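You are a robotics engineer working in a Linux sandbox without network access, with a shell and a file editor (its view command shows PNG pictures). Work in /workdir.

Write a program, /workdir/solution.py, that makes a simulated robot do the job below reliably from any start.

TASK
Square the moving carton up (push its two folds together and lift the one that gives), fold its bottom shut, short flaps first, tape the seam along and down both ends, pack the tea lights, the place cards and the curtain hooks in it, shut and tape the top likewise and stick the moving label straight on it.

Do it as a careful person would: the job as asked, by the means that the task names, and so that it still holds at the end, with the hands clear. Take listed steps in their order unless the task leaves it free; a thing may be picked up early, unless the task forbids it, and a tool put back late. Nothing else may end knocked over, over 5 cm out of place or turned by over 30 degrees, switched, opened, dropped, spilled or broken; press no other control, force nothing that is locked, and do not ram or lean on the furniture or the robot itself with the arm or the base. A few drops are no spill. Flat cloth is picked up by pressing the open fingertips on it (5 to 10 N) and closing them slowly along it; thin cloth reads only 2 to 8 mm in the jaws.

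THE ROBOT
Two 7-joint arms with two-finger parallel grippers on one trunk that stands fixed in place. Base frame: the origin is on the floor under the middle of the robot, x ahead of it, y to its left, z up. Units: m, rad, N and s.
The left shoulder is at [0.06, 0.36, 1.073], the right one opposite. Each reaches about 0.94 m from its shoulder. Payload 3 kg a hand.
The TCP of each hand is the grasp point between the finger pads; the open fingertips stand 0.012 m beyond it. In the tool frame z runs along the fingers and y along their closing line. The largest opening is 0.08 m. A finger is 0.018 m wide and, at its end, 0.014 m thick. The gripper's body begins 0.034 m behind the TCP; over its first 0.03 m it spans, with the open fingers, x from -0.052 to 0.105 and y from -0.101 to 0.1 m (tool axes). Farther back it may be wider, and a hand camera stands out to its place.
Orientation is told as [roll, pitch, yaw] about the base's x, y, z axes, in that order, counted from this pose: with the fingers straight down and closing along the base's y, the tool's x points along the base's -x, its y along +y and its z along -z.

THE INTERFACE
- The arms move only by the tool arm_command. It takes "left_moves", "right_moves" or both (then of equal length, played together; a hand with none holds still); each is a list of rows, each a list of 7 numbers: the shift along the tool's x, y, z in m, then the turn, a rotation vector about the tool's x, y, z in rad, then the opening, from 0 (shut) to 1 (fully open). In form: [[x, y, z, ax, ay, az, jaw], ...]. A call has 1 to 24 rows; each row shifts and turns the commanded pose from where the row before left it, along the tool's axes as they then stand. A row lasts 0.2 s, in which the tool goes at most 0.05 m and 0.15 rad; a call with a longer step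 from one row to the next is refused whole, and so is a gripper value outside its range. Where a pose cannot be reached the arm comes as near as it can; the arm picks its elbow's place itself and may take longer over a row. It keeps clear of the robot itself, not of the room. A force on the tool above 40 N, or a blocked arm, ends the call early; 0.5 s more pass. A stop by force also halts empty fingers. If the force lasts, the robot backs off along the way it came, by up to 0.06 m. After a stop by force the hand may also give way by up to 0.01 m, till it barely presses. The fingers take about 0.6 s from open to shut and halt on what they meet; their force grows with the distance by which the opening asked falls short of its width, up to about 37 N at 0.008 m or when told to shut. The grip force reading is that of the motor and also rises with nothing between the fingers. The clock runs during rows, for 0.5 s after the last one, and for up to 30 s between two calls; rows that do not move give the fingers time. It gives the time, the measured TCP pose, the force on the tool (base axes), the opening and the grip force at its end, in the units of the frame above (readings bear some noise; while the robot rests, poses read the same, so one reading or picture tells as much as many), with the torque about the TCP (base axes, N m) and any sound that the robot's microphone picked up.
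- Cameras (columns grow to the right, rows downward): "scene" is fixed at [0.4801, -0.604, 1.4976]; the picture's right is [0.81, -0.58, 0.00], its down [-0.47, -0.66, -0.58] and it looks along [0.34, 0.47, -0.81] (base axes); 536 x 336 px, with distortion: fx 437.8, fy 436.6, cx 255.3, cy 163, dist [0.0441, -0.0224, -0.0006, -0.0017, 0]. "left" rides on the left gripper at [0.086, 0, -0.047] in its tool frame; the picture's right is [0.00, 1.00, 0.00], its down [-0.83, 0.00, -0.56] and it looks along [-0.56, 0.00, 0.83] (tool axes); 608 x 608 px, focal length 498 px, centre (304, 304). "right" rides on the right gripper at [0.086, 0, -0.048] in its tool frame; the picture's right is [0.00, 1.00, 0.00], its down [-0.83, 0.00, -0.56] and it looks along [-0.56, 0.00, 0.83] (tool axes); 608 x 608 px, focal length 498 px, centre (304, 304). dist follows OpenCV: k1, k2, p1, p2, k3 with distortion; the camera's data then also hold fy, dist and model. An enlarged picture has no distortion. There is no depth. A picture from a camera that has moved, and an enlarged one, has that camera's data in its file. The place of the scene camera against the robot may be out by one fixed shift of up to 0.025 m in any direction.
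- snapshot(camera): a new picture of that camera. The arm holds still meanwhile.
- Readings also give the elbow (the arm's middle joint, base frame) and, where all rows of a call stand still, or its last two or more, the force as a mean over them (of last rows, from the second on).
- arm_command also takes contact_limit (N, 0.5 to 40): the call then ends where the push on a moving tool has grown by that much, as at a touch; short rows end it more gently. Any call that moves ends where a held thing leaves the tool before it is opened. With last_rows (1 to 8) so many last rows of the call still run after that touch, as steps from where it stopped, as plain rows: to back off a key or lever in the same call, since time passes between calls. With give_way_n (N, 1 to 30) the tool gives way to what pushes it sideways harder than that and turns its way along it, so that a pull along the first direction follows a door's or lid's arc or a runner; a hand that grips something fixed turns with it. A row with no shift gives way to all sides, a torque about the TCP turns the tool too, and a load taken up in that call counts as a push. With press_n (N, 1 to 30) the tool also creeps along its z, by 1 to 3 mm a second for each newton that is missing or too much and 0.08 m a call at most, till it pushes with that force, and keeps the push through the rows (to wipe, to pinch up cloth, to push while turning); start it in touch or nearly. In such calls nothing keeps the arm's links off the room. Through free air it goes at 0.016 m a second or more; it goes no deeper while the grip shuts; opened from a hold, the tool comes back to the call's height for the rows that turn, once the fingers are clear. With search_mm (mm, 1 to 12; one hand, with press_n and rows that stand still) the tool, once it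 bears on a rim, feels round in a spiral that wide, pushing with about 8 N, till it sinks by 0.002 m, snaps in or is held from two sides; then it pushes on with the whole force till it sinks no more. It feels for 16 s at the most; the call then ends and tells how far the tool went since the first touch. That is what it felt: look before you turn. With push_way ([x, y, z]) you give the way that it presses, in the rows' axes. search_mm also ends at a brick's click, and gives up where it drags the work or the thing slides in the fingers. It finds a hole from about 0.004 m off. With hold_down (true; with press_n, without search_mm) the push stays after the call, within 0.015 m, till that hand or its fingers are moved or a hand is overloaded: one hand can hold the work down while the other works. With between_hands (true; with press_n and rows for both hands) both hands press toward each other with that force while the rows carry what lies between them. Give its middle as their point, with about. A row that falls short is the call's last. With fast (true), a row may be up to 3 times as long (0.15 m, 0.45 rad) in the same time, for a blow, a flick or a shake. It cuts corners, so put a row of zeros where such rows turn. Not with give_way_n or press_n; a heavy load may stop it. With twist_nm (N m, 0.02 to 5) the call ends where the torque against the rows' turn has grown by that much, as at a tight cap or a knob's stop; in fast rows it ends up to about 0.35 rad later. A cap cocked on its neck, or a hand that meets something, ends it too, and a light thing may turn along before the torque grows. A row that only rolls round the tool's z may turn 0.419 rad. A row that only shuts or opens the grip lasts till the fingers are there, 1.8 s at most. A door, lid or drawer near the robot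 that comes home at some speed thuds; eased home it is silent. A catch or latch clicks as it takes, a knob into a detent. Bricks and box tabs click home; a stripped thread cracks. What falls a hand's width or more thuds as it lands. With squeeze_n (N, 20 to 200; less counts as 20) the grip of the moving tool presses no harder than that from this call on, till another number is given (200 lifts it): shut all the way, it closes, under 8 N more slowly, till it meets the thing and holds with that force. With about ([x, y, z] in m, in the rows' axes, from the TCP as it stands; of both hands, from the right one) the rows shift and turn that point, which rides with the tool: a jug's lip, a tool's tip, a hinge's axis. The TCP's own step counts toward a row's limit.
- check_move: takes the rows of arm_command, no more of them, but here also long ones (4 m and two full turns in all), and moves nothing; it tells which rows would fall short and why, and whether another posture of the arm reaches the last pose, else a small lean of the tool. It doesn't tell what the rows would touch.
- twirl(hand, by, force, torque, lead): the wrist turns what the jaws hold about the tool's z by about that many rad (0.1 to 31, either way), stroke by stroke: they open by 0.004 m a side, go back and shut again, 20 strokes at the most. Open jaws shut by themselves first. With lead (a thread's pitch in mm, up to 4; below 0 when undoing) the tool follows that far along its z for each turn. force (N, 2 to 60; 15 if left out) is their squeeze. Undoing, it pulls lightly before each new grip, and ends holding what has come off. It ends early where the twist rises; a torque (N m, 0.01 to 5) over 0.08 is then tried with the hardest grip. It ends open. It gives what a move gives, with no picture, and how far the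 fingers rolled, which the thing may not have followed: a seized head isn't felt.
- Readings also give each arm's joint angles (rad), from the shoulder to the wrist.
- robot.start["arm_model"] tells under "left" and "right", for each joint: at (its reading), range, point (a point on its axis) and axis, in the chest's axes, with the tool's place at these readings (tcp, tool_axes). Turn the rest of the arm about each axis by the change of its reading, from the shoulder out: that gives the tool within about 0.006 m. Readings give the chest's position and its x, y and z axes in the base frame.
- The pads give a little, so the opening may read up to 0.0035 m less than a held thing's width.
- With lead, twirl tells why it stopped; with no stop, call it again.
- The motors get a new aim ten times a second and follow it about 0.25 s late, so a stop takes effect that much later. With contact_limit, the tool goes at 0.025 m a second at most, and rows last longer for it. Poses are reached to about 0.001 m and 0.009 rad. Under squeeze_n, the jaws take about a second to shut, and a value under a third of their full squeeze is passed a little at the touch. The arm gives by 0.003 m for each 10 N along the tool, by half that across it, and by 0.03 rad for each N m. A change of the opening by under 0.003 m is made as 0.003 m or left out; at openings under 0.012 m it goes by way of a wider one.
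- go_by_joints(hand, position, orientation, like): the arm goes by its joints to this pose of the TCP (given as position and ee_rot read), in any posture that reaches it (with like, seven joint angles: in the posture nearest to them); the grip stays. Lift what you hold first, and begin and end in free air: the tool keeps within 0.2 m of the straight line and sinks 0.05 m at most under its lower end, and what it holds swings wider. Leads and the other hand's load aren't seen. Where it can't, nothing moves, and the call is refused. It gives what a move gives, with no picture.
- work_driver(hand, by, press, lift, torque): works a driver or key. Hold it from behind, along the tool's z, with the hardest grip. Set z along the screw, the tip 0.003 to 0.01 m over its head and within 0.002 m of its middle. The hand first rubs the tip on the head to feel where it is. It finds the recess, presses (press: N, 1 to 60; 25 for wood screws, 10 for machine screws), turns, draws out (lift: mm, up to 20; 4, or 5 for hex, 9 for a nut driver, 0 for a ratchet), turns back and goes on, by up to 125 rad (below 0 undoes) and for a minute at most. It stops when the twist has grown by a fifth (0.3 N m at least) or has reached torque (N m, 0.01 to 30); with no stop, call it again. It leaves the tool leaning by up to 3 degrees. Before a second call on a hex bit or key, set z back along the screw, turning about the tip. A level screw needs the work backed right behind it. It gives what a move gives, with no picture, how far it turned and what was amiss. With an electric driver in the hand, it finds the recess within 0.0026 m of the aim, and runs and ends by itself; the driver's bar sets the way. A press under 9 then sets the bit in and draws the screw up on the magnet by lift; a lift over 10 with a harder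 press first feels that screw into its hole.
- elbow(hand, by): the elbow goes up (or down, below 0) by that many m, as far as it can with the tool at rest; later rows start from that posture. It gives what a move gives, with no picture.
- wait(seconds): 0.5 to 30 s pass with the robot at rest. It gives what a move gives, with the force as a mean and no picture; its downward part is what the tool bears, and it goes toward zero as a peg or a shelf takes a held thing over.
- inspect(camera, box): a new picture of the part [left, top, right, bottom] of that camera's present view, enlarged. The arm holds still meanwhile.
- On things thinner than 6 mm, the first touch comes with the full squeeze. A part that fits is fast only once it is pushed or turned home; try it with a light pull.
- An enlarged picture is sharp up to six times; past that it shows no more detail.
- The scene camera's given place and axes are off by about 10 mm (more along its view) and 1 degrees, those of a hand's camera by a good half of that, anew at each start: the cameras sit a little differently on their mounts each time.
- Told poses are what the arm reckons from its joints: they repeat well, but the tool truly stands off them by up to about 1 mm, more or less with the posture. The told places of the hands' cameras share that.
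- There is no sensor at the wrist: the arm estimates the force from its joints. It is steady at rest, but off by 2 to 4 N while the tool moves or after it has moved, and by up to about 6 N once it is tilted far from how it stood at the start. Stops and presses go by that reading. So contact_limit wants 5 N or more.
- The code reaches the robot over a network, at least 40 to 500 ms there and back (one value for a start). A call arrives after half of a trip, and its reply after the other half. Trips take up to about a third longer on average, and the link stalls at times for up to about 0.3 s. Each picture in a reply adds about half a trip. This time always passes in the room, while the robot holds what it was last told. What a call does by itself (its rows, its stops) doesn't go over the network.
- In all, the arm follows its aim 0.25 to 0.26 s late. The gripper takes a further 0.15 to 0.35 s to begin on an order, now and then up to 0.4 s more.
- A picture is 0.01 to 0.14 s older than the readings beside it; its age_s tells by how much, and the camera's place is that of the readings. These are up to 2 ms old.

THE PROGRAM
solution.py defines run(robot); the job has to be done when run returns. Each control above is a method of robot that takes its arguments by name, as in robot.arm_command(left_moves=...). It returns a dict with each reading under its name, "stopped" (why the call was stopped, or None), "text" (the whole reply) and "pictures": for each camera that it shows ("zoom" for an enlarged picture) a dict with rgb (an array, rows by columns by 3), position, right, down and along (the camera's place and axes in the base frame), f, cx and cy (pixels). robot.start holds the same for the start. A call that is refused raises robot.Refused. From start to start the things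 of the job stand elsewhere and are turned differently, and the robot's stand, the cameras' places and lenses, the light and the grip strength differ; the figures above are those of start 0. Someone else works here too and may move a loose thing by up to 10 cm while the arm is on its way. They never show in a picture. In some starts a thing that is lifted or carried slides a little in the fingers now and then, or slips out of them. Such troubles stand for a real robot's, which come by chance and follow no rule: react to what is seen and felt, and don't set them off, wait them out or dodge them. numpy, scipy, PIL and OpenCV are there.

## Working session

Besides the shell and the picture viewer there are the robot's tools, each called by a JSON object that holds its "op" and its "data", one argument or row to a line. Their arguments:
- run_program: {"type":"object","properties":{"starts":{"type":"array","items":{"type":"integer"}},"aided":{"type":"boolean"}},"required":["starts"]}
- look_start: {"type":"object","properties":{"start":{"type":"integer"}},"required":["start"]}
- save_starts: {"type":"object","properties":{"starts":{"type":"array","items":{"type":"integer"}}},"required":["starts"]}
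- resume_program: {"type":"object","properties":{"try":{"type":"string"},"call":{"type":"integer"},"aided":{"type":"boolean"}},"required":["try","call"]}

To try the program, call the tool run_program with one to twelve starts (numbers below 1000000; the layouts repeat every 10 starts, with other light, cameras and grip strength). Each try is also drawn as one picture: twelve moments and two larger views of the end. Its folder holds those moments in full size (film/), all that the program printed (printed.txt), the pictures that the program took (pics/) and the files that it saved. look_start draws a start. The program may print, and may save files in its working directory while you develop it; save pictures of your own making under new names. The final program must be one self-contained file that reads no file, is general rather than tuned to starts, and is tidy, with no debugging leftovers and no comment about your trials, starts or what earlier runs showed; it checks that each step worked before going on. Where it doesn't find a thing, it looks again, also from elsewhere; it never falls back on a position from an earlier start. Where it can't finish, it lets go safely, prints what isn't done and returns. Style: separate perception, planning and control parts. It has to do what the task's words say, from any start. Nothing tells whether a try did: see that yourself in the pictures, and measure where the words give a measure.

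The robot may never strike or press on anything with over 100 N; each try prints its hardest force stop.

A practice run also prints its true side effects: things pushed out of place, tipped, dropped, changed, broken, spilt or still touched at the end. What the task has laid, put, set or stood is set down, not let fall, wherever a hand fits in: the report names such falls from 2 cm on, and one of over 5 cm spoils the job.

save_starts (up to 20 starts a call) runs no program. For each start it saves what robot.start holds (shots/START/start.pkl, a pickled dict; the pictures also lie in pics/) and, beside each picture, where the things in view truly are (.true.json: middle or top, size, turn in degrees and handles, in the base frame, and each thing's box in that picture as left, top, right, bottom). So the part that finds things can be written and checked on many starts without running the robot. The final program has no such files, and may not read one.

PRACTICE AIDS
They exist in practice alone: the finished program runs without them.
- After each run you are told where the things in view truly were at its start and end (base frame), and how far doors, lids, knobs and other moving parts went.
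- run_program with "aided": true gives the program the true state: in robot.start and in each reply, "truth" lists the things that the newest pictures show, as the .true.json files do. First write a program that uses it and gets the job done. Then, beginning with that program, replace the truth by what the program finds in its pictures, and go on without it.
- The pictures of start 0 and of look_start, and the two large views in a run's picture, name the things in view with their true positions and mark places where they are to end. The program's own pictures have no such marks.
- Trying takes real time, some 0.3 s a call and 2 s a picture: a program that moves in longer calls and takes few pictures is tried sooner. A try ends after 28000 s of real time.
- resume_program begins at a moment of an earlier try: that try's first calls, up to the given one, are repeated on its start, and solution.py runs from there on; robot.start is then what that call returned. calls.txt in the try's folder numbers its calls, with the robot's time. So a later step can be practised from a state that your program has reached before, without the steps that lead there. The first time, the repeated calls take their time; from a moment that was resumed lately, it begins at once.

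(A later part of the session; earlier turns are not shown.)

```bash
cd /workdir && sed -n 850,1380p solution.py
```

```text
def down(camera_side):
    """The tool with its fingertips at the origin, pointing down."""
    return pointing(-Z, camera_side) @ shift(z=-TIP)


def fingertips(face, x, y, height, lean=0.0, camera_side=Y):
    """The fingertips at a point over a face, the wrist leaning toward the face's +y."""
    return face @ shift(x, y, height) @ rx(-lean) @ down(camera_side)


def raised(pose, height):
    return shift(z=height) @ pose


def viewpoint(target, azimuth, pitch, distance):
    """The tool pose from which the hand's camera looks at a target."""
    camera = frame(target) @ rz(azimuth) @ ry(pitch) @ shift(-distance) @ ry(90) @ rz(90)
    return camera @ inv(CAMERA)


def reach_margin(hand, pose):
    """By how much the arm could stretch further at a pose."""
    wrist = apply(pose, (0, 0, -0.21)) - SHOULDER[hand]
    along = wrist @ pose[:3, 2]
    return 0.719 - np.hypot(along, norm(wrist - along * pose[:3, 2]) - 0.088)


def vantage(hand, target, azimuth, pitch):
    """A viewpoint on the hand's own side, drawn back as far as the arm needs."""
    poses = [viewpoint(target, -azimuth * SIDE[hand], pitch, distance) for distance in span(0.5, 0.7, 0.02)]
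    return max(poses, key=lambda pose: min(reach_margin(hand, pose), 0.04))


def points_down(pose):
    return pose[2, 2] < -0.7


def wrist_angle(hand, pose):
    """How far the arm must turn a hand that points down; the two arms mirror each other."""
    back = SHOULDER[hand] - place(pose)
    return (SIDE[hand] * (heading(pose) - np.degrees(np.arctan2(back[1], back[0]))) + 195) % 360 - 195


def wrist_can_turn(hand, pose):
    return -172 < wrist_angle(hand, pose) < 150


def turning_way(hand, start, goal):
    """Waypoints for a hand that points down, turning the way that its last joint allows."""
    turn = wrap(heading(goal) - heading(start))
    turn += 360 * round((SIDE[hand] * (wrist_angle(hand, goal) - wrist_angle(hand, start)) - turn) / 360)
    unturned = slid(goal, (0, 0, -turn))
    return [slid(between(start, unturned, share), (0, 0, turn * share)) for share in (1 / 3, 2 / 3)] + [goal]


def skin(boxes, step=0.012):
    """Points on the surfaces of boxes."""
    points = []
    for box in boxes:
        half = np.array(box.size) / 2
        grid = np.stack(np.meshgrid(*(span(-h, h, step) for h in half)), axis=-1).reshape(-1, 3)
        points.append(apply(box.pose, grid[(np.abs(grid) > half - 1e-6).any(axis=1)]))
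    return np.vstack(points)


def clearance(points, obstacles):
    middle = points.mean(axis=0)
    radius = norm(points - middle, axis=1).max()
    near = [box for box in obstacles if box.distance(middle) < radius + 0.05]
    return min([0.05] + [box.distance(points).min() for box in near])


def best_of(candidates, cost, margins):
    """The candidate whose cost plus shortfall of margins is least; margins come cheapest first."""
    best, least = None, np.inf
    for candidate in sorted(candidates, key=cost):
        total = cost(candidate)
        if total >= least:
            break
        for margin in margins(candidate):
            total += 1000 * min(margin, 0) ** 2 - min(margin, 0)
            if total >= least:
                break
        else:
            best, least = candidate, total
    return best


HAND = skin(hand_boxes(np.eye(4), 0.048))
SHEET = skin([box_from(np.eye(4), (-STANDING, STANDING), (-FLAT_WIDTH / 2, FLAT_WIDTH / 2), (0.004, 0.004))])
FOOTPRINT = skin([box_from(np.eye(4), (-0.185, 0.185), (-0.085, 0.085), (0.004, 0.004)),
                  box_from(np.eye(4), (-0.15, 0.15), (-0.14, 0.14), (0.004, 0.004))], 0.02)


# -- squaring up

SQUEEZED, PINCHED, FIRM, RELEASED = 0.364, 0.347, 0.009, 0.273
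OVERFOLD, ROLLING_HEIGHT = 135, 0.245

# Arguments of rocking_grip: the folds are pushed well past square, since the carton springs back.
OPENING_STATIONS = ((45, 0, 9, 15, 0.012), (50, 0.5, 15, 25, 0.01), (55, 1, 28, 35, 0.009),
                    (66, 1, 40, 45, 0.008, -0.008), (85, 1, 50, 50, 0.003, -0.02), (95, 1, 60, 60, 0.002, -0.02),
                    (105, 1, 88, 88, 0.002, -0.02, 0.004), (105, 1, 88, 88, 0.002, -0.02, 0.009),
                    (120, 1, 88, 88, 0.002, -0.02, 0.009), (OVERFOLD, 1, 88, 88, 0, -0.02, 0.009),
                    (OVERFOLD, 1, 88, 88, FIRM, -0.02, 0.009))


def fold_grip(middle, length, rise, left_lean, right_lean, roll=0.0):
    """Both hands, each with an edge of its fingertips on one of the carton's two folds."""
    half = np.array([0, cos(rise), -sin(rise)]) * length / 2
    return {'left': middle @ ry(roll) @ frame(half) @ rx(-left_lean) @ down(Y) @ shift(FINGER),
            'right': middle @ frame(-half) @ ry(0.69 * roll) @ rx(right_lean) @ down(Y) @ shift(-FINGER)}


def flat_grip(flat, width, lift=0.0, height=0.0):
    """The hands at the folds of the flat carton, the right one lifted."""
    left, right = 0.0036 + height, 0.0078 + height + lift
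    rise = np.degrees(np.arctan2(right - left, width))
    return fold_grip(flat @ shift(z=(left + right) / 2), np.hypot(width, right - left), rise, 9, 12)


def diagonal(corner):
    """The distance between the two folds at this angle between the walls."""
    return np.hypot(LENGTH + WIDTH * cos(corner), WIDTH * sin(corner))


def rocking_grip(flat, corner, share, left_lean, right_lean, squeeze, aside=0.0, height=0.0):
    """The hands at the folds of the opening carton, which rocks over its lowest corner.

    The share tells how far the line between the folds has come level.
    """
    foot = np.array([0, PINCHED / 2 - LENGTH + aside, 0.0036 + 0.002 * share + height])
    tilt = share * np.degrees(np.arcsin(WIDTH * sin(corner) / diagonal(corner)))
    left = foot + LENGTH * np.array([0, cos(tilt), sin(tilt)])
    right = foot + WIDTH * np.array([0, -cos(corner - tilt), sin(corner - tilt)])
    rise = np.degrees(np.arcsin((right[2] - left[2]) / diagonal(corner)))
    return fold_grip(flat @ frame((left + right) / 2), diagonal(corner) - squeeze, rise, left_lean, right_lean)


def level_grip(spot, height, length, roll=90):
    """Both hands level at the folds; at a roll of 90 degrees the carton stands on its flaps."""
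    return fold_grip(spot @ shift(z=height), length, 0, 88, 88, roll)


def flat_margins(flat, scene):
    """How well the hands can open the flat carton where it lies, the gun being out of the way."""
    obstacles = scene.obstacles(without='gun')
    grips = [flat_grip(flat, width) for width in (FLAT_WIDTH + 0.011, PINCHED)]
    inside = flat[0, 3] - scene.table_edge
    yield min(inside - 0.035, 0.15 * (inside - 0.06))
    yield 0.001 * (8 - heading(flat))  # turned farther, it brings the left wrist close to its limits
    yield from (0.1 * (grips[0][side][0, 3] - scene.table_edge - 0.05) for side in HANDS)
    yield from (reach_margin(side, grips[1][side]) - 0.018 for side in HANDS)
    yield reach_margin('right', rocking_grip(flat, *OPENING_STATIONS[6])['right']) - 0.012
    yield clearance(apply(flat, SHEET), obstacles) - 0.012
    yield from (clearance(apply(grip[side], HAND), obstacles) - 0.016 for grip in grips for side in HANDS)


def plan_flat_place(flat, scene):
    """Where near its present place the flat carton can be opened; it turns only as it travels."""
    def moved(change):
        return shift(*change[:2]) @ flat @ rz(change[2])

    changes = [change for change in itertools.product(span(-0.18, 0.06, 0.01), span(-0.1, 0.14, 0.01), span(-25, 25, 5))
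               if 0.003 * abs(change[2]) <= np.hypot(*change[:2])]
    return moved(best_of(changes, lambda change: 0.03 * np.hypot(*change[:2]) + 2e-4 * abs(change[2]),
                         lambda change: flat_margins(moved(change), scene)))


def plan_standing_spot(work, scene):
    """Where the carton is set down with both hands level at its folds."""
    obstacles = scene.obstacles(without='gun')

    def spot(change):
        return shift(*change[:2]) @ frame(place(work)) @ rz(change[2])

    def margins(change):
        grips = [level_grip(spot(change), STANDING, length) for length in (diagonal(OVERFOLD), RELEASED + 0.01)]
        yield spot(change)[0, 3] - scene.table_edge - 0.07
        yield from (reach_margin(side, grip[side]) - 0.015 for side in HANDS for grip in grips)
        yield clearance(apply(spot(change), FOOTPRINT), obstacles) - 0.015
        yield from (clearance(apply(grip[side], HAND), obstacles) - 0.025 for side in HANDS for grip in grips)

    changes = itertools.product(span(-0.04, 0.04, 0.02), span(-0.16, 0.1, 0.01), span(-10, 20, 5))
    return spot(best_of(changes, lambda c: 0.02 * np.hypot(*c[:2]) + 1e-4 * abs(c[2]), margins))


def plan_gun_place(scene, flats, spot, work):
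    """Where the gun leaves room for the carton and for the right hand beside it."""
    grips = [flat_grip(flats[-1], FLAT_WIDTH + 0.02), level_grip(spot, STANDING, RELEASED + 0.01),
             *(wall_grip(work, roll, 0, 0.03, True) for roll in (90, 135, 180))]
    points = np.vstack([apply(spot, FOOTPRINT), *(apply(flat, SHEET) for flat in flats),
                        *(apply(grip['right'], HAND) for grip in grips)])

    def margins(change):
        gun = shift(*change) @ scene.gun
        yield apply(gun, (*ROLL_CENTRE, 0))[0] - scene.table_edge - 0.12
        yield from (reach_margin('right', raised(gun @ GUN_GRIP, height)) - 0.025 for height in (0, 0.2))
        yield clearance(points, gun_boxes(gun)) - 0.018

    changes = itertools.product(span(-0.06, 0, 0.02), span(-0.18, 0, 0.01))
    return shift(*best_of(changes, lambda change: 0.02 * np.hypot(*change), margins)) @ scene.gun


# -- flaps

def crease_path(carton, flap):
    """Shut fingertips that ride on a short flap's free edge and fold it in; they also pin the carton."""
    hinge = carton.wall(flap)[0] @ shift(z=SHORT_HINGE)
    axes = frame(axes=carton.pose[:3, :3]) @ rx(25) @ down(Y)

    def at(angle, radius=FLAP - 0.0045):
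        return frame(apply(hinge, (0, radius * sin(angle), radius * cos(angle) + 0.004 * sin(angle) + 0.004))) @ axes

    arc = [at(angle) for angle in span(carton.upper[flap], 100, 5)]
    above = raised(arc[0], carton.face[2, 3] + 0.15 - arc[0][2, 3])
    return [above, raised(arc[0], 0.012)], arc


def short_flap_hold(face, height=-0.001):
    """The open right hand on the free edges of both short flaps."""
    return fingertips(face, 0, -0.004, height, -27)


def long_flap_push(face, hand, angle):
    """A nearly level hand on the outside of the long flap on its side."""
    radius = np.interp(angle, (0, 45, 60, 75), (0.074, 0.055, 0.052, 0.048))
    across = WIDTH / 2 + 0.001 - radius * sin(angle) + 0.002 * cos(angle)
    height = 0.002 + radius * cos(angle) + 0.010 * sin(angle)
    return fingertips(face, 0, SIDE[hand] * across, height, SIDE[hand] * np.interp(angle, (60, 88), (80, 70)))


def long_flap_press(face, angle, off=0.0):
    """The left hand's fingertips flat on the outside of the left long flap."""
    lean = max(90 - angle, 15)
    off += PLY / 2 + FINGER * sin(lean + angle - 90)
    return fingertips(face, -0.045, WIDTH / 2 - 0.062 * sin(angle) + off * cos(angle),
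                      LONG_HINGE - FACE + 0.062 * cos(angle) + off * sin(angle), lean)


def beside_long_flap(face, hand):
    """The way of a hand from above to the outside of its long flap."""
    upright = long_flap_push(face, hand, 0)
    return [shift(0, SIDE[hand] * 0.05, 0.12) @ upright, shift(y=SIDE[hand] * 0.05) @ upright]


def long_flap_hold(face, angle, extra=0.0):
    """The left hand and its jaw across the seam at the near end, a finger on each long flap."""
    pose = face @ shift(-0.075, 0, 0.008 + 0.067 * cos(angle) + extra) @ ry(-25) @ down(-X)
    return pose, min(1.0, (WIDTH + 0.002 - 0.134 * sin(angle)) / OPENING)


def side_hold(face, height):
    """The left hand on the left long flap, beside the path of the tape gun."""
    return fingertips(face, -0.02, 0.06, height + 0.003, 23)


def splay_grip(face, across, height):
    return {hand: fingertips(face, -0.015, SIDE[hand] * across, height, SIDE[hand] * 20, SIDE[hand] * Y)
            for hand in HANDS}


# -- taping

# Grips on the gun's handle. The first is that for taping: its lean lets the tail bear on the hand if the gun droops.
GUN_GRIPS = [shift(*GRIP_SPOT) @ shift(y=-back) @ rx(lean) @ pointing(-Z, -Y) @ rz(turn)
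             for back in (0, 0.025) for lean in (12, 0) for turn in (0, 180)]
GUN_GRIP = GUN_GRIPS[0]

# Grips on the tail of a gun that lies upside down.
TAIL_GRIPS = [shift(GRIP_SPOT[0], HANDLE[1][0] + 0.018) @ pointing(Z, side * Y) for side in (1, -1)]
HANGING = 0.33


def laying_over(gun, grip):
    """The way of a hand from which the gun hangs by its tail: it swings through and comes to lie on its other side."""
    def tail(ahead, height, lean):
        return gun @ shift(0, ahead, height) @ frame(place(grip)) @ rx(lean) @ frame(axes=grip[:3, :3]) @ ry(180)

    swing = [tail(0.08, HANGING, 0), tail(0.08, HANGING, -35), tail(0.2, HANGING, 35)]
    return swing, [tail(0.2 * (1 - cos(share)), HANGING * sin(share), 35 * sin(share)) for share in span(90, 0, 10)]


def plan_tipping(gun, obstacles):
    """The way of a hand that takes an upright gun by its roll and leans it over, if possible toward its plate."""
    hub = frame(place(gun @ HUB)) @ rz(heading(gun @ rz(90)))
    plate_side = -np.sign(gun[:3, 2] @ hub[:3, 1])

    def way(choice):
        side, turn, lean = choice
        edge = hub @ shift(0, side * 0.025, TABLE - hub[2, 3])
        grip = hub @ ry(lean) @ rz(turn) @ shift(z=ROLL_RADIUS - 0.02) @ down(X)
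        return [edge @ rx(-side * tilt) @ inv(edge) @ grip for tilt in (0, 15, 30, 45)]

    def margins(choice):
        first, *_, last = way(choice)
        yield from (0 if wrist_can_turn('right', pose) else -1 for pose in (first, last))
        yield clearance(apply(first, HAND), gun_boxes(gun)[:2]) - 0.008
        for pose in (first, first @ shift(z=-0.15), last, last @ shift(z=-0.15)):
            yield reach_margin('right', pose) - 0.015
            yield clearance(apply(pose, HAND), [TABLE_BOX, *obstacles]) - 0.015

    choices = itertools.product((1, -1), (0, 180), span(-45, 45, 5))
    return way(best_of(choices, lambda choice: 0.01 * (choice[0] != plate_side) + 1e-4 * abs(choice[2]), margins))


def plan_gun_drag(gun, goal, obstacles):
    """The fingertips on top of the gun's roll, and the shift that brings the gun's middle toward a place."""
    way = (place(goal) - apply(gun, GUN_MIDDLE)) * (1, 1, 0)
    change = frame(way * min(1, 0.15 / norm(way)))

    def press(choice):
        return shift(*place(gun @ HUB)[:2], GUN_HEIGHT + 0.034) @ rz(choice[0]) @ ry(choice[1]) @ down(X)

    def margins(choice):
        poses = [raised(pose, height) for pose in (press(choice), change @ press(choice)) for height in (0, 0.07, 0.15)]
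        yield from (0 if wrist_can_turn('right', pose) else -1 for pose in poses)
        yield from (reach_margin('right', pose) - 0.015 for pose in poses)
        yield from (clearance(apply(pose, HAND), obstacles) - 0.015 for pose in poses)

    choices = itertools.product(span(-180, 170, 10), span(-20, 20, 10))
    return press(best_of(choices, lambda choice: 1e-4 * abs(choice[1]) + 1e-6 * abs(choice[0]), margins)), change


def can_take_gun(gun, grip, obstacles=()):
    """Whether the right hand gets at the gun with a grip, and can lift it."""
    poses = [raised(gun @ grip, height) for height in span(0, 0.2, 0.05)]
    return (wrist_can_turn('right', poses[0]) and min(reach_margin('right', pose) for pose in poses) > 0.008
            and min(clearance(apply(pose, HAND), [*obstacles, *gun_boxes(gun)]) for pose in poses) > 0.004)


def gun_at(face, x, height, slant):
    """The gun over the seam, its roller at (x, height), the handle slanting up toward the robot."""
    return face @ shift(x, 0, height) @ ry(slant) @ frame(axes=np.column_stack([-Z, X, -Y]))


END = (LENGTH + PLY) / 2 + ROLLER_RADIUS
TOP = CLOSED - FACE + ROLLER_RADIUS
LEG = -0.045
UPRIGHT, LOW = 86, 28

# Stations of the roller: x, height and slant. Where they lie in the carton, the give of arm and grip presses the
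# tape on. A weak grip lets the gun pry the jaws open. Two more figures allow for that: a twist of the hand against
# the gun, and how far the handle creeps out of the jaws meanwhile.
TAPE_APPROACH = [(END + 0.012, 0.04, UPRIGHT), (END + 0.008, LEG, UPRIGHT)]
TAPE_TOUCH = [(END - 0.014, LEG, UPRIGHT)]
TAPE_PARTING = [(-END + 0.011, LEG, LOW), (-END - 0.012, LEG, 35), (-END - 0.028, LEG + 0.01, 40),
                (-END - 0.028, 0.08, 40)]


def weakness(grip_force):
    return np.interp(grip_force, (20, 32), (1, 0))


def pry(gap):
    """By how many degrees the gun's handle stands askew in jaws that show this gap."""
    return np.interp(gap, (0.0222, 0.0268, 0.030, 0.0357), (0, 13, 20, 30))


def far_strokes(weak):
    """Hard onto the far end, up that wall, and over its edge."""
    return ([(END - 0.014, LEG, 85, 4 * weak), (END - 0.014, LEG, 85, 22 * weak, 0.004 * weak)],
            [(END - 0.018, 0, 78, 22 * weak, 0.005 * weak)],
            [(END - 0.022, TOP - 0.005, 76, 16 * weak, 0.003 * weak),
             (END - 0.045, TOP - 0.008, 76, 6 * weak, 0.003 * weak),
             (0.03, TOP - 0.008, 76, 0, 0.003 * weak)])


def seam_strokes(weak):
    """Along the seam, and over the near edge."""
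    creep = 0.003 * weak
    return [*([(x, TOP - 0.008, slant, 0, creep)] for x, slant in ((-0.015, 76), (-0.06, 76), (-0.108, 66))),
            [(-END - 0.008, TOP - 0.007, 52, 0, creep), (-END - 0.008, -0.008, 34, 0, creep)]]


def near_stroke(weak):
    """Onto the near end and down that wall."""
    twist, creep = -18 * weak, 0.004 * weak
    return [(-END + 0.011, -0.008, LOW, 0, creep), (-END + 0.011, -0.008, LOW, twist, creep),
            (-END + 0.011, LEG + 0.008 * weak, LOW, twist, creep)]


# -- turning over

TIGHT = -0.006  # the gap at which the hands hold the carton by its walls


def rolled(ground, roll, clear=0.0):
    """The carton rolled away from the robot over a place; at roll 0 its open flaps are down."""
    height = (LENGTH + PLY) / 2 * sin(roll) + max(STANDING * cos(roll), -CLOSED * cos(roll))
    return ground @ shift(z=height + clear) @ ry(roll)


def wall_grip(ground, roll, clear, gap, second=False):
    """Both hands level against the long walls, for the first or the second quarter turn."""
    spot = apply(rolled(ground, roll, clear), (-0.05, 0, -0.036 if second else 0.022))
    spin = roll - (180 if second else 45)
    lean = 13 * cos(spin)
    across = (WIDTH + PLY) / 2 + gap + FINGER * abs(sin(lean))
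    return {hand: frame(spot, ground[:3, :3]) @ ry(spin) @ shift(y=side * across) @ rx(side * lean)
            @ pointing(-side * Y, Z) @ shift(z=-TIP) for hand, side in SIDE.items()}


# -- packing and labelling

PACK_LEAN, PACK_DEPTH = 15, 0.014

# The hands, turns, leans, tilts and offsets to choose from for a grasp.
STOWING_GRASPS = ['right'], (0, 180), [PACK_LEAN], [0], (0, -0.012, 0.012)
ALL_GRASPS = HANDS, (0, 180), (-35, -25, -15, 0, 15, 25, 35), span(-21, 21, 7), span(-0.022, 0.022, 0.011)
LABEL_PLACE = shift(y=0.04)  # the middle of the left long flap
LABEL_LAYING = (0.006, 0.085), (-0.02, 0.064), (-0.033, 0.032), (-0.038, 0.02)


def in_carton(face, x, height, tilt=0.0, y=0.0):
    """The right hand inside the carton, the fingertips this far over its floor."""
    return face @ shift(x, y, height - FACE - SHORT_HINGE + PLY / 2) @ ry(tilt) @ rx(PACK_LEAN) @ down(Y)


def stow_path(carton, size, under=None):
    """The way of a held pack into the carton: to the near end, or onto a pile of some height in the middle."""
    rest = size[2] - PACK_DEPTH
    if under is None:
        stations = [(0, 0.093, 0), (-0.02, 0.063, 15), (-0.045, 0.048, 32), (-0.047, rest + 0.008, 32)]
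    else:
        stations = [(0.002, 0.1, 0), (0.002, under + rest, 0)]
    hand, boxes = skin(hand_boxes(np.eye(4), 0.06)), carton.boxes()
    long_sides = boxes[2:4] + boxes[6:8]

    def room(y):
        return min(0.008, clearance(apply(in_carton(carton.face, *stations[-1], y), hand), long_sides)) - 0.01 * abs(y)

    y = max(span(-0.02, 0.01, 0.002), key=room)
    return [in_carton(carton.face, *station, y) for station in [(0, 0.22, 0), *stations]]


def pack_grasp(pack, turn, lean, tilt=0.0, offset=0.0):
    """A grasp across a pack's width, the wrist leaning away from the camera."""
    top = pack.pose @ rz(turn) @ shift(offset, 0, pack.size[2] / 2 - PACK_DEPTH)
    return top @ rx(tilt) @ ry(-lean) @ down(X)


def plan_grasp(choices, pack, obstacles, room=0.003):
    """The hand and the pose for the plainest grasp of a pack that is within reach and has room, or None."""
    points = skin(hand_boxes(np.eye(4), pack.size[1] + 0.02))

    def margins(choice):
        hand, pose = choice[0], pack_grasp(pack, *choice[1:])
        yield 0 if wrist_can_turn(hand, pose) else -1
        yield min(reach_margin(hand, pose), reach_margin(hand, raised(pose, 0.18))) - 0.015
        for height in span(0, 0.12, 0.03):
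            yield clearance(apply(raised(pose, height), points), obstacles + [TABLE_BOX]) - 0.008

    def cost(choice):
        hand, turn, lean, tilt, offset = choice
        return (1e-3 * (hand == 'right') + 1e-6 * abs(wrap(heading(pack.pose) + turn - 90))
                + 2e-5 * abs(lean) + 1e-5 * tilt ** 2 + 0.03 * abs(offset))

    best = best_of(itertools.product(*choices), cost, margins)
    return (best[0], pack_grasp(pack, *best[1:])) if min(margins(best)) + 0.008 > room else None


def plan_relay(hand, pack, grasp, board, obstacles):
    """A free place on the board where a pack can be put so that the right hand gets at it."""
    held = inv(pack.pose) @ grasp
    points = skin(hand_boxes(np.eye(4), pack.size[1] + 0.02))

    def placed(spot):
        pose = board.pose @ shift(spot[0], spot[1], (BOARD_SIZE[2] + pack.size[2]) / 2) @ rz(spot[2])
        return Box(pose, pack.size)

    def margins(spot):
        box = placed(spot)
        grasps = (hand, box.pose @ held), ('right', pack_grasp(box, 0 if spot[2] > 0 else 180, PACK_LEAN))
        yield from (0 if wrist_can_turn(*grasp) else -1 for grasp in grasps)
        yield from (reach_margin(side, raised(pose, height)) - 0.022 for side, pose in grasps for height in (0, 0.18))
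        yield clearance(skin([box]), obstacles) - 0.015
        for (_, pose), height in itertools.product(grasps, span(0, 0.12, 0.04)):
            yield clearance(apply(raised(pose, height), points), obstacles) - 0.014

    spots = itertools.product(span(-0.145, -0.025, 0.01), span(-0.095, 0.045, 0.01), (90, -90, 60, -120))
    return placed(best_of(spots, lambda spot: 0.005 * (spot[0] + spot[1] + 1) + 2e-4 * (abs(spot[2]) != 90), margins))


def label_grip(surface, x, height, lean=40):
    """The left hand at the near end of a label, one finger over it and one under it."""
    return surface @ shift(x, 0, height) @ ry(-lean) @ down(Y)


def label_dab(surface, x, height):
    """The right hand's fingertips across a label."""
    return surface @ shift(x, 0, height + 0.003) @ rz(15) @ ry(17) @ down(X)


def plan_work_place(scene):
    """The place on the table where both arms can do every step on the carton."""
    obstacles, hand = scene.obstacles(without='gun'), skin(hand_boxes(np.eye(4), 0.04))
    body = skin([box_from(np.eye(4), (-0.13, 0.13), (-0.085, 0.085), (0.0, 0.05))], 0.02)
    bottom, top = (shift(z=height + FACE) for height in (STANDING, CLOSED))
    grips = [wall_grip(np.eye(4), roll, 0, 0.012, second) for roll, second in
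             ((0, False), (90, False), (90, True), (135, True), (180, True))]
    poses = {'left': [long_flap_hold(top, 90)[0], side_hold(top, 0), long_flap_press(top, 90),
                      splay_grip(top, 0.055, 0.06)['left'], label_grip(top @ LABEL_PLACE, 0.006, 0.09),
                      *(grip['left'] for grip in grips)],
             'right': [gun_at(top, END + 0.012, LEG, UPRIGHT) @ GUN_GRIP, in_carton(top, -0.047, 0.037, 32),
                       gun_at(bottom, END + 0.012, 0.04, UPRIGHT) @ GUN_GRIP]}

    def ground(spot):
        return shift(*spot[:2], TABLE) @ rz(spot[2])

    def margins(spot):
        yield spot[0] - 0.085 - scene.table_edge
        reaches = [reach_margin(side, ground(spot) @ pose) for side in HANDS for pose in poses[side]]
        yield from (min(reach - 0.018, 0.25 * (reach - 0.045)) for reach in reaches)
        yield 2 * (clearance(apply(ground(spot), body), obstacles) - 0.045)
        for grip in grips[2:]:
            yield from (2 * (clearance(apply(ground(spot) @ grip[side], hand), obstacles) - 0.01) for side in HANDS)

    spots = itertools.product(span(0.62, 0.74, 0.01), span(-0.4, -0.1, 0.01), span(-15, 10, 2.5))
    return ground(best_of(spots, lambda spot: 0.01 * np.hypot(spot[0] - 0.67, spot[1] + 0.22) + 2e-5 * abs(spot[2]),
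                          margins))


# ---------------------------------------------------------------------------
# Control
# ---------------------------------------------------------------------------

class OutOfReach(Trouble):
    """The robot refused a move."""
```

```bash
cd /workdir && sed -n 1380,1830p solution.py
```

```text
    """The robot refused a move."""


class Slipped(Trouble):
    """A held thing left the fingers."""


class Arms:
    """Moves the hands along waypoints and tells when they do not get there."""

    ZERO_AXES = np.diag([-1.0, 1.0, -1.0])
    ROWS_PER_CALL = 24

    def __init__(self, robot):
        self.robot = robot
        self.reply = robot.start
        self.posture = {hand: list(robot.start[hand + '_joint angles']) for hand in HANDS}
        self.aim = {hand: self.pose(hand) for hand in HANDS}
        self.jaw = {hand: min(1.0, self.gap(hand) / OPENING) for hand in HANDS}
        self.adrift = set()  # hands whose commanded pose is no longer quite their aim
        self.heard = ''

    def pose(self, hand):
        turn = Rotation.from_euler('xyz', self.reply[hand + '_ee_rot']).as_matrix()
        return frame(self.reply[hand + '_position'], turn @ self.ZERO_AXES)

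    def gap(self, hand):
        return self.reply[hand + '_finger_gap']

    def grip_force(self, hand):
        return self.reply[hand + '_grasp_force']

    def force(self, hand):
        return np.array(self.reply[hand + '_force'], float)

    def _order(self, control, **arguments):
        """Give the robot an order and tell why it was stopped, if it was."""
        try:
            self.reply = control(**arguments)
        except self.robot.Refused as refusal:
            raise OutOfReach(f'the robot refused: {refusal}') from refusal
        self.heard += ' '.join(line for line in self.reply['text'].splitlines() if 'heard' in line)
        return self.reply['stopped']

    def listen(self):
        """The sounds since the last call of this method."""
        heard, self.heard = self.heard, ''
        return heard

    def _stations(self, paths, speed, turn_speed):
        """For each hand its pose and its jaw, at first and after each row; the hands keep in step."""
        stations, limits = {hand: [(self.aim[hand], self.jaw[hand])] for hand in paths}, np.array([speed, turn_speed])
        for index in range(max(map(len, paths.values()))):
            legs = {}
            for hand, path in paths.items():
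                (start, jaw), goal = stations[hand][-1], path[min(index, len(path) - 1)]
                legs[hand] = (start, jaw), goal if isinstance(goal, tuple) else (goal, jaw)
            count = max(1, np.max([apart(start, goal) for (start, _), (goal, _) in legs.values()] / limits))
            for hand, ((start, first_jaw), (goal, jaw)) in legs.items():
                stations[hand] += [(between(start, goal, share), first_jaw + share * (jaw - first_jaw))
                                   for share in span(0, count, 1)[1:] / count]
        return stations

    def _play(self, stations, options):
        """Lead the hands through their stations in one call, and tell why it was stopped, if it was."""
        def row(start, goal, jaw):
            return np.r_[place(inv(start) @ goal), turn_between(start, goal), np.clip(jaw, 0, 1)].tolist()

        rows = {hand + '_moves': [row(start, *goal) for (start, _), goal in itertools.pairwise(way)]
                for hand, way in stations.items()}
        stopped = self._order(self.robot.arm_command, **rows, **options)
        for hand, way in stations.items():
            self.aim[hand], self.jaw[hand] = way[-1]
            if f'{hand} hand out of reach' in self.reply['text']:
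                self.adrift.add(hand)
        return stopped

    def move(self, left=None, right=None, speed=0.045, turn_speed=8.0, hold=0, jaws=None, slack=0.005, **options):
        """Follow waypoints, each a pose or (pose, jaw); the speeds are per row.

        With a contact_limit it returns whether a touch ended the move. Any other stop raises Trouble,
        and so does a hand that strays on the way or, unless the slack is None, falls short at the end.
        """
        paths = {hand: path if isinstance(path, list) else [path]
                 for hand, path in zip(HANDS, (left, right)) if path is not None}
        for hand, jaw in (jaws or {}).items():
            self.jaw[hand] = jaw
            paths.setdefault(hand, [self.aim[hand]])
        stations = {hand: way + way[-1:] * hold for hand, way in self._stations(paths, speed, turn_speed).items()}
        count, on_aim = max(map(len, stations.values())) - 1, paths.keys() - self.adrift
        for rows in np.array_split(np.arange(count), -(-count // self.ROWS_PER_CALL)):
            if rows[0]:
                self._require_arrival(paths, 0.03)
            stopped = self._play({hand: way[rows[0]:rows[-1] + 2] for hand, way in stations.items()}, options)
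            if stopped:
                self._settle(HANDS)
                if 'contact_limit' in options and 'as much as was asked' in stopped:
                    return True
                raise (Slipped if 'left the tool' in stopped else Trouble)(f'the arm stopped: {stopped}')
        if 'press_n' in options:
            self._settle(paths)
        elif slack:
            self._require_arrival(on_aim, slack)
            self.trim([hand for hand in self.adrift & paths.keys() if norm(self.force(hand)) < 13])
        return False

    def _require_arrival(self, hands, slack):
        for hand in hands:
            distance, angle = apart(self.pose(hand), self.aim[hand])
            load = norm(self.force(hand))
            if distance > slack + 0.0008 * load or angle > 600 * slack + 0.4 * load:
                self._settle(hands)
                raise Trouble(f'the {hand} hand fell short by {distance:.3f} m and {angle:.0f} degrees')

    def together(self, grips, **options):
        """Move both hands through waypoints that give a pose for each."""
        self.move(*([grip[hand] for grip in grips] for hand in HANDS), **options)

    def lower(self, **goals):
        """Go the last bit toward a thing, where nothing should be in the way."""
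        if self.move(**goals, speed=0.005, contact_limit=8):
            raise Trouble('something is in the way of the hand')

    def require_squeeze(self, least):
        """Make sure that the hands press on something between them."""
        across = unit(place(self.pose('left')) - place(self.pose('right')))
        if (self.force('left') - self.force('right')) @ across / 2 < least:
            raise Trouble('the hands do not have the carton between them')

    def _settle(self, hands):
        """Go on from where the hands stand; since a load shifts them, they are trimmed once they are free."""
        for hand in hands:
            self.aim[hand] = self.pose(hand)
            self.adrift.add(hand)

    def trim(self, hands):
        """With some hands at rest and hardly loaded, take up what they stand off their aims."""
        for hand in hands:
            self.aim[hand] = self.pose(hand)
            self.adrift.discard(hand)

    def grip(self, hand, jaw):
        """Open or shut the fingers and tell the gap that they come to."""
        self.move(jaws={hand: jaw}, hold=3)
        return self.gap(hand)

    def swing(self, hand, pose):
        """Go to a pose in free air by the joints, in the arm's usual posture."""
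        if np.allclose(pose, self.aim[hand]):
            return
        angles = Rotation.from_matrix(pose[:3, :3] @ self.ZERO_AXES).as_euler('xyz')
        stopped = self._order(self.robot.go_by_joints, hand=hand, position=place(pose).tolist(),
                              orientation=angles.tolist(), like=self.posture[hand])
        if stopped:
            self._settle([hand])
            raise Trouble(f'the arm stopped: {stopped}')
        self.aim[hand] = pose
        self.adrift.discard(hand)

    def wait(self, seconds):
        self._order(self.robot.wait, seconds=seconds)

    def picture(self, hand):
        return self.robot.snapshot(camera=hand)['pictures'][hand]


# ---------------------------------------------------------------------------
# The job
# ---------------------------------------------------------------------------

# Viewpoints (target, azimuth, pitch, distance) that cover the table between them.
SURVEY = [{'left': ((0.76, 0.10, 0.76), 0, 58, 0.52), 'right': ((0.76, -0.42, 0.76), -35, 55, 0.48)},
          {'left': ((0.76, 0.12, 0.76), 40, 55, 0.45), 'right': ((0.78, -0.34, 0.76), 0, 56, 0.55)},
          {'left': ((0.70, 0.13, 0.76), 0, 60, 0.29), 'right': ((0.80, -0.50, 0.76), 0, 60, 0.29)},
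          {'left': ((0.74, 0.02, 0.76), -50, 70, 0.46), 'right': ((0.74, -0.25, 0.76), 50, 70, 0.48)},
          {'left': ((0.86, -0.05, 0.80), -20, 45, 0.52), 'right': ((0.86, -0.28, 0.80), 20, 45, 0.52)},
          {'left': ((0.78, -0.05, 0.76), -55, 44, 0.55), 'right': ((0.78, -0.25, 0.76), 55, 44, 0.55)}]
GUN_SEARCH = [((0.70, -0.62, 0.76), 0, 65, 0.56), ((0.72, -0.42, 0.76), 30, 65, 0.56),
              ((0.84, -0.32, 0.76), 70, 58, 0.56)]
LOOKOUTS = (55, 47), (35, 55), (70, 55)  # azimuth and pitch
ASIDE = shift(0.45, 0.5, 1.15) @ down(-X)
SAFE_HEIGHT = TABLE + 0.32
SPLAYED = {LEFT: -28, RIGHT: -28}
SHUT = dict.fromkeys(FLAPS, 90)
SETTING_TIME = 20  # s: a fold that is held springs back less
ATTEMPTS = 6


def ensure(condition, complaint):
    if not condition:
        raise Trouble(complaint)


class Job:
    """The steps of the job. Each checks its outcome and can be begun again after a mishap."""

    def __init__(self, robot):
        self.arms = Arms(robot)
        self.mount = {hand: np.eye(4) for hand in HANDS}
        self.scene = self.flat = self.carton = None
        self.work = self.standing_spot = self.gun_home = self.gun_aside = None
        self.gun_grip, self.weakness = GUN_GRIP, 0.0
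        self.taken = {}  # for each hand that holds a thing, the pose at which it can put it back
        self.packed = {}  # the packs in the carton and their sizes as they lie
        self.has_label = False
        self.failures = 0

    def steps(self):
        def closing(side):
            return [(f'fold the far short {side} flap', partial(self.crease, FAR)),
                    (f'fold the near short {side} flap', partial(self.crease, NEAR)),
                    (f'catch the short {side} flaps under a long one', self.tuck_short_flaps),
                    (f'fold the long {side} flaps', self.fold_long_flaps),
                    (f'tape the {side}', self.tape)]

        return [('look round', self.survey),
                ('make room for the carton', self.make_room),
                ('square the carton up', self.square_up),
                ('bring the carton to the working place', partial(self.keep_at_work, 0.012)),
                *closing('bottom'),
                ('lay the tape gun aside', lambda: self.lay_gun(self.gun_aside)),
                ('turn the carton over', self.turn_over),
                ('spread the long flaps', self.splay),
                *((f'pack the {name}', partial(self.pack, name)) for name in PACK_SIZES),
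                *closing('top'),
                ('put the tape gun back', lambda: self.lay_gun(self.gun_home)),
                ('stick the label on', self.label)]

    def do(self):
        steps = self.steps()
        for index, (name, step) in enumerate(steps):
            if not self.persist(name, step):
                self.give_up()
                print('Not done:', '; '.join(name for name, _ in steps[index:]))
                return
        print('The carton is packed, taped and labelled.')

    def persist(self, name, step):
        """Do a step, going back to a safe start after each mishap; tell whether it worked."""
        self.failures = 0
        while self.failures < ATTEMPTS:
            try:
                if self.failures:
                    self.recover()
                    if self.carton:
                        self.see_carton()
                step()
                return True
            except Trouble as trouble:
                print(f'Could not {name}: {trouble}')
                self.failures += 1
                self.has_label &= not isinstance(trouble, Slipped)
        return False

    def recover(self):
        """Bring both hands clear of everything and put back what they still hold, except for the label."""
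        arms = self.arms
        with suppress(Trouble):
            if 'right' in self.taken and not points_down(arms.aim['right']):
                self.lift_gun()  # while the left hand may still be holding the carton
        for hand in HANDS:
            with suppress(Trouble):
                if norm(arms.force(hand)) > 15:
                    arms.move(**{hand: frame(0.01 * unit(arms.force(hand))) @ arms.aim[hand]}, speed=0.005, slack=None)
            with suppress(Trouble):
                if hand not in self.taken:
                    arms.grip(hand, np.clip((arms.gap(hand) + 0.016) / OPENING, arms.jaw[hand], 1))
                    arms.move(**{hand: arms.aim[hand] @ shift(z=-0.025)}, speed=0.01, slack=0.05)
        for hand in HANDS:
            with suppress(Trouble):
                lift = max(SAFE_HEIGHT - arms.aim[hand][2, 3], 0)
                arms.move(**{hand: raised(arms.aim[hand], lift)}, speed=0.02, slack=0.05)
        for hand, pose in list(self.taken.items()):
            with suppress(Trouble):
                if arms.gap(hand) > 0.005:
                    if hand == 'right' and not points_down(arms.aim[hand]):
                        self.withdraw_gun()
                    self.set_down(hand, pose)
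                elif not self.has_label:
                    del self.taken[hand]

    def give_up(self):
        self.recover()
        for hand, pose in list(self.taken.items()):
            with suppress(Trouble):
                self.set_down(hand, pose)

    # -- looking

    def look(self, *hands, scale=1.0):
        state = {hand: (self.arms.pose(hand), self.arms.gap(hand)) for hand in HANDS}
        return [View(self.arms.picture(hand), hand, state, self.mount[hand], scale) for hand in hands or HANDS]

    def seek(self, finder, target, hands=HANDS):
        """Look for a thing from one lookout after another, till the finder finds it."""
        complaint = 'no lookout is within reach'
        for lookout in LOOKOUTS:
            try:
                with suppress(OutOfReach):
                    for hand in hands[::-1]:
                        self.arms.swing(hand, vantage(hand, target, *lookout))
                    return finder(self.look(*hands))
            except NotSeen as miss:
                complaint = str(miss)
        raise NotSeen(complaint)

    def at_work(self, finder, hands=HANDS):
        return self.seek(finder, place(self.work) + 0.14 * Z, hands)

    def see_carton(self, flaps=None):
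        """Find the carton again, some of its flaps being expected at new angles."""
        self.carton = self.at_work(partial(find_carton, guess=self.carton.folded(flaps or {})))
        return self.carton

    def carton_boxes(self):
        return self.carton.boxes() if self.carton else []

    def glance(self, held_flaps):
        """Find the carton's place again with the left camera, while the right hand is at work."""
        found = self.at_work(partial(find_carton, guess=self.carton.folded(held_flaps)), ['left'])
        self.carton = replace(found, upper=self.carton.upper)

    def survey(self):
        views = []
        for spots in SURVEY:
            self.arms.together([{hand: viewpoint(target, azimuth - 5 * SIDE[hand] * self.failures, pitch, distance)
                                 for hand, (target, azimuth, pitch, distance) in spots.items()}], hold=1)
            views += self.look()
        self.mount, self.scene, self.flat = find_all(views)
        self.work = plan_work_place(self.scene)
        self.standing_spot = plan_standing_spot(self.work, self.scene)

    # -- taking and setting down

    def take(self, hand, name, least, most):
        """Shut the fingers on a thing whose thickness lies between two bounds."""
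        ensure(least <= self.arms.grip(hand, 0.0) <= most, f'the fingers missed the {name}')
        self.taken[hand] = self.arms.aim[hand]

    def let_go(self, hand, room=0.02):
        self.arms.grip(hand, min((self.arms.gap(hand) + room) / OPENING, 1))
        del self.taken[hand]

    def set_down(self, hand, pose):
        arms = self.arms
        height = np.clip(arms.aim[hand][2, 3] - pose[2, 3], 0.02, 0.26)
        above = raised(pose, height)
        way = turning_way(hand, arms.aim[hand], above) if points_down(arms.aim[hand]) else [above]
        arms.move(**{hand: [*way, raised(pose, min(height, 0.03))]}, speed=0.025, turn_speed=6)
        arms.move(**{hand: raised(pose, -0.002)}, speed=0.005, hold=1, contact_limit=10)
        self.let_go(hand)
        arms.move(**{hand: raised(pose, 0.2)}, slack=0.02)

    def drag(self, press, change, jaw, force):
        """Press the right hand's fingertips on a thing and slide it over the table."""
        arms = self.arms
        arms.swing('right', raised(press, 0.15))
        arms.move(right=raised(press, 0.02), jaws={'right': jaw})
        arms.move(right=press, speed=0.005, hold=6, press_n=force)
        arms.move(right=change @ arms.aim['right'], speed=0.008, turn_speed=2.5, press_n=force)
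        arms.move(right=raised(arms.aim['right'], 0.15), speed=0.02)

    # -- squaring up

    def see_flat(self):
        self.flat = self.seek(lambda views: find(views, 'flat carton', self.flat, 0.12, 20), place(self.flat))

    def make_room(self):
        """Slide the gun aside and the flat carton to where both hands get at its folds."""
        self.see_flat()
        goal = plan_flat_place(self.flat, self.scene)
        self.gun_aside = plan_gun_place(self.scene, [self.flat, goal], self.standing_spot, self.work)
        if apart(self.gun_aside, self.scene.gun)[0] > 0.005:
            self.lay_gun(self.gun_aside, 0.004)
            self.see_flat()
        for _ in range(3):
            if min(flat_margins(self.flat, self.scene)) > -0.007:
                return
            self.drag(self.flat @ shift(z=0.014) @ down(-X), goal @ inv(self.flat), 1.0, 8)
            self.flat = goal
            self.see_flat()
        ensure(min(flat_margins(self.flat, self.scene)) > -0.012, 'the hands would not get at the folds')

    def pinch_flat(self):
        """Push the two folds together and lift the one that gives."""
        arms, flat, wide = self.arms, self.flat, FLAT_WIDTH + 0.011
        for hand, pose in flat_grip(flat, wide + 0.01, height=0.14).items():
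            arms.swing(hand, pose)
        arms.together([flat_grip(flat, wide, height=0.016)], speed=0.03, jaws={'left': 0.6, 'right': 0.0}, hold=3)
        arms.trim(HANDS)
        found = find(self.look(scale=0.5), 'flat carton', flat, 0.01, 3, least=0.28)
        ensure(abs(apply(inv(flat), place(found))[1]) < 0.007, 'it has been moved')
        arms.lower(**flat_grip(flat, wide))
        arms.together([flat_grip(flat, SQUEEZED)], speed=0.003)
        arms.require_squeeze(7)
        arms.together([flat_grip(flat, PINCHED, lift=0.085)], speed=0.003)

    def open_and_stand(self):
        """Open the pinched carton past square, lift it, roll it onto its flaps and set it down."""
        arms, flat, spot = self.arms, self.flat, self.standing_spot
        path = [rocking_grip(flat, *station) for station in OPENING_STATIONS]
        for part in (path[:5], path[5:8], path[8:]):
            arms.together(part, speed=0.008, turn_speed=3, hold=1)
        arms.require_squeeze(5)
        firm = diagonal(OVERFOLD) - FIRM
        middle = flat @ shift(y=np.mean([apply(inv(flat), place(pose))[1] for pose in path[-1].values()]))
        arms.together([level_grip(middle, 0.2, firm, 0)], speed=0.008, turn_speed=3)
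        arms.together([level_grip(spot, ROLLING_HEIGHT, firm, 0)], speed=0.015, turn_speed=4)
        arms.together([level_grip(spot, ROLLING_HEIGHT, firm, roll) for roll in span(10, 90, 10)], turn_speed=5)
        arms.together([level_grip(spot, STANDING + 0.003, firm)], speed=0.012, hold=2)
        self.carton = Carton(spot @ shift(z=STANDING) @ rz(51), corner=100)
        arms.together([level_grip(spot, STANDING + 0.001, RELEASED)], speed=0.008, hold=2)
        arms.together([level_grip(spot, STANDING + 0.06, RELEASED + 0.01),
                       level_grip(spot, STANDING + 0.2, RELEASED + 0.03, 60)], slack=0.05)

    def square_up(self):
        if self.carton is None:
            if self.failures:
                self.make_room()
            self.pinch_flat()
            self.open_and_stand()
        ensure(abs(self.see_carton().corner - 90) < 20, 'it does not stay square')

    # -- keeping the carton in place

    def stands_at_work(self, slack):
        distance, angle = apart(self.carton.ground, self.work)
        return distance < slack and angle < 300 * slack

    def slide_by_flap(self):
        arms, ground = self.arms, self.carton.ground
        grip = self.carton.flap_box(RIGHT).pose @ shift(z=0.015) @ down(-X)
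        arms.move(right=[grip @ shift(z=-0.09), grip], jaws={'right': 0.5})
        arms.grip('right', 0.0)
        arms.move(right=[between(ground, self.work, share) @ inv(ground) @ grip for share in span(0, 1, 0.15)],
                  speed=0.015, turn_speed=4.5, hold=2)
        self.carton = replace(self.carton, pose=self.work @ inv(ground) @ self.carton.pose)
        arms.grip('right', 0.5)
        arms.move(right=arms.aim['right'] @ shift(z=-0.1))

    def clasp(self, roll, clear):
        """Take the carton between both hands and bring it over the working place."""
        arms, ground, second = self.arms, self.carton.ground, roll > 90
        arms.together([wall_grip(ground, roll, *offsets, second) for offsets in ((0.1, 0.04), (0, 0.03), (0, 0.008))],
                      jaws=dict.fromkeys(HANDS, 0.5))
        arms.together([wall_grip(ground, roll, 0, TIGHT, second)], speed=0.005, hold=2)
        arms.require_squeeze(7)
        arms.together([wall_grip(spot, roll, clear, TIGHT, second) for spot in (ground, self.work)], speed=0.01)
        self.carton = replace(self.carton, pose=self.work @ inv(ground) @ self.carton.pose)

    def unclasp(self, roll):
```

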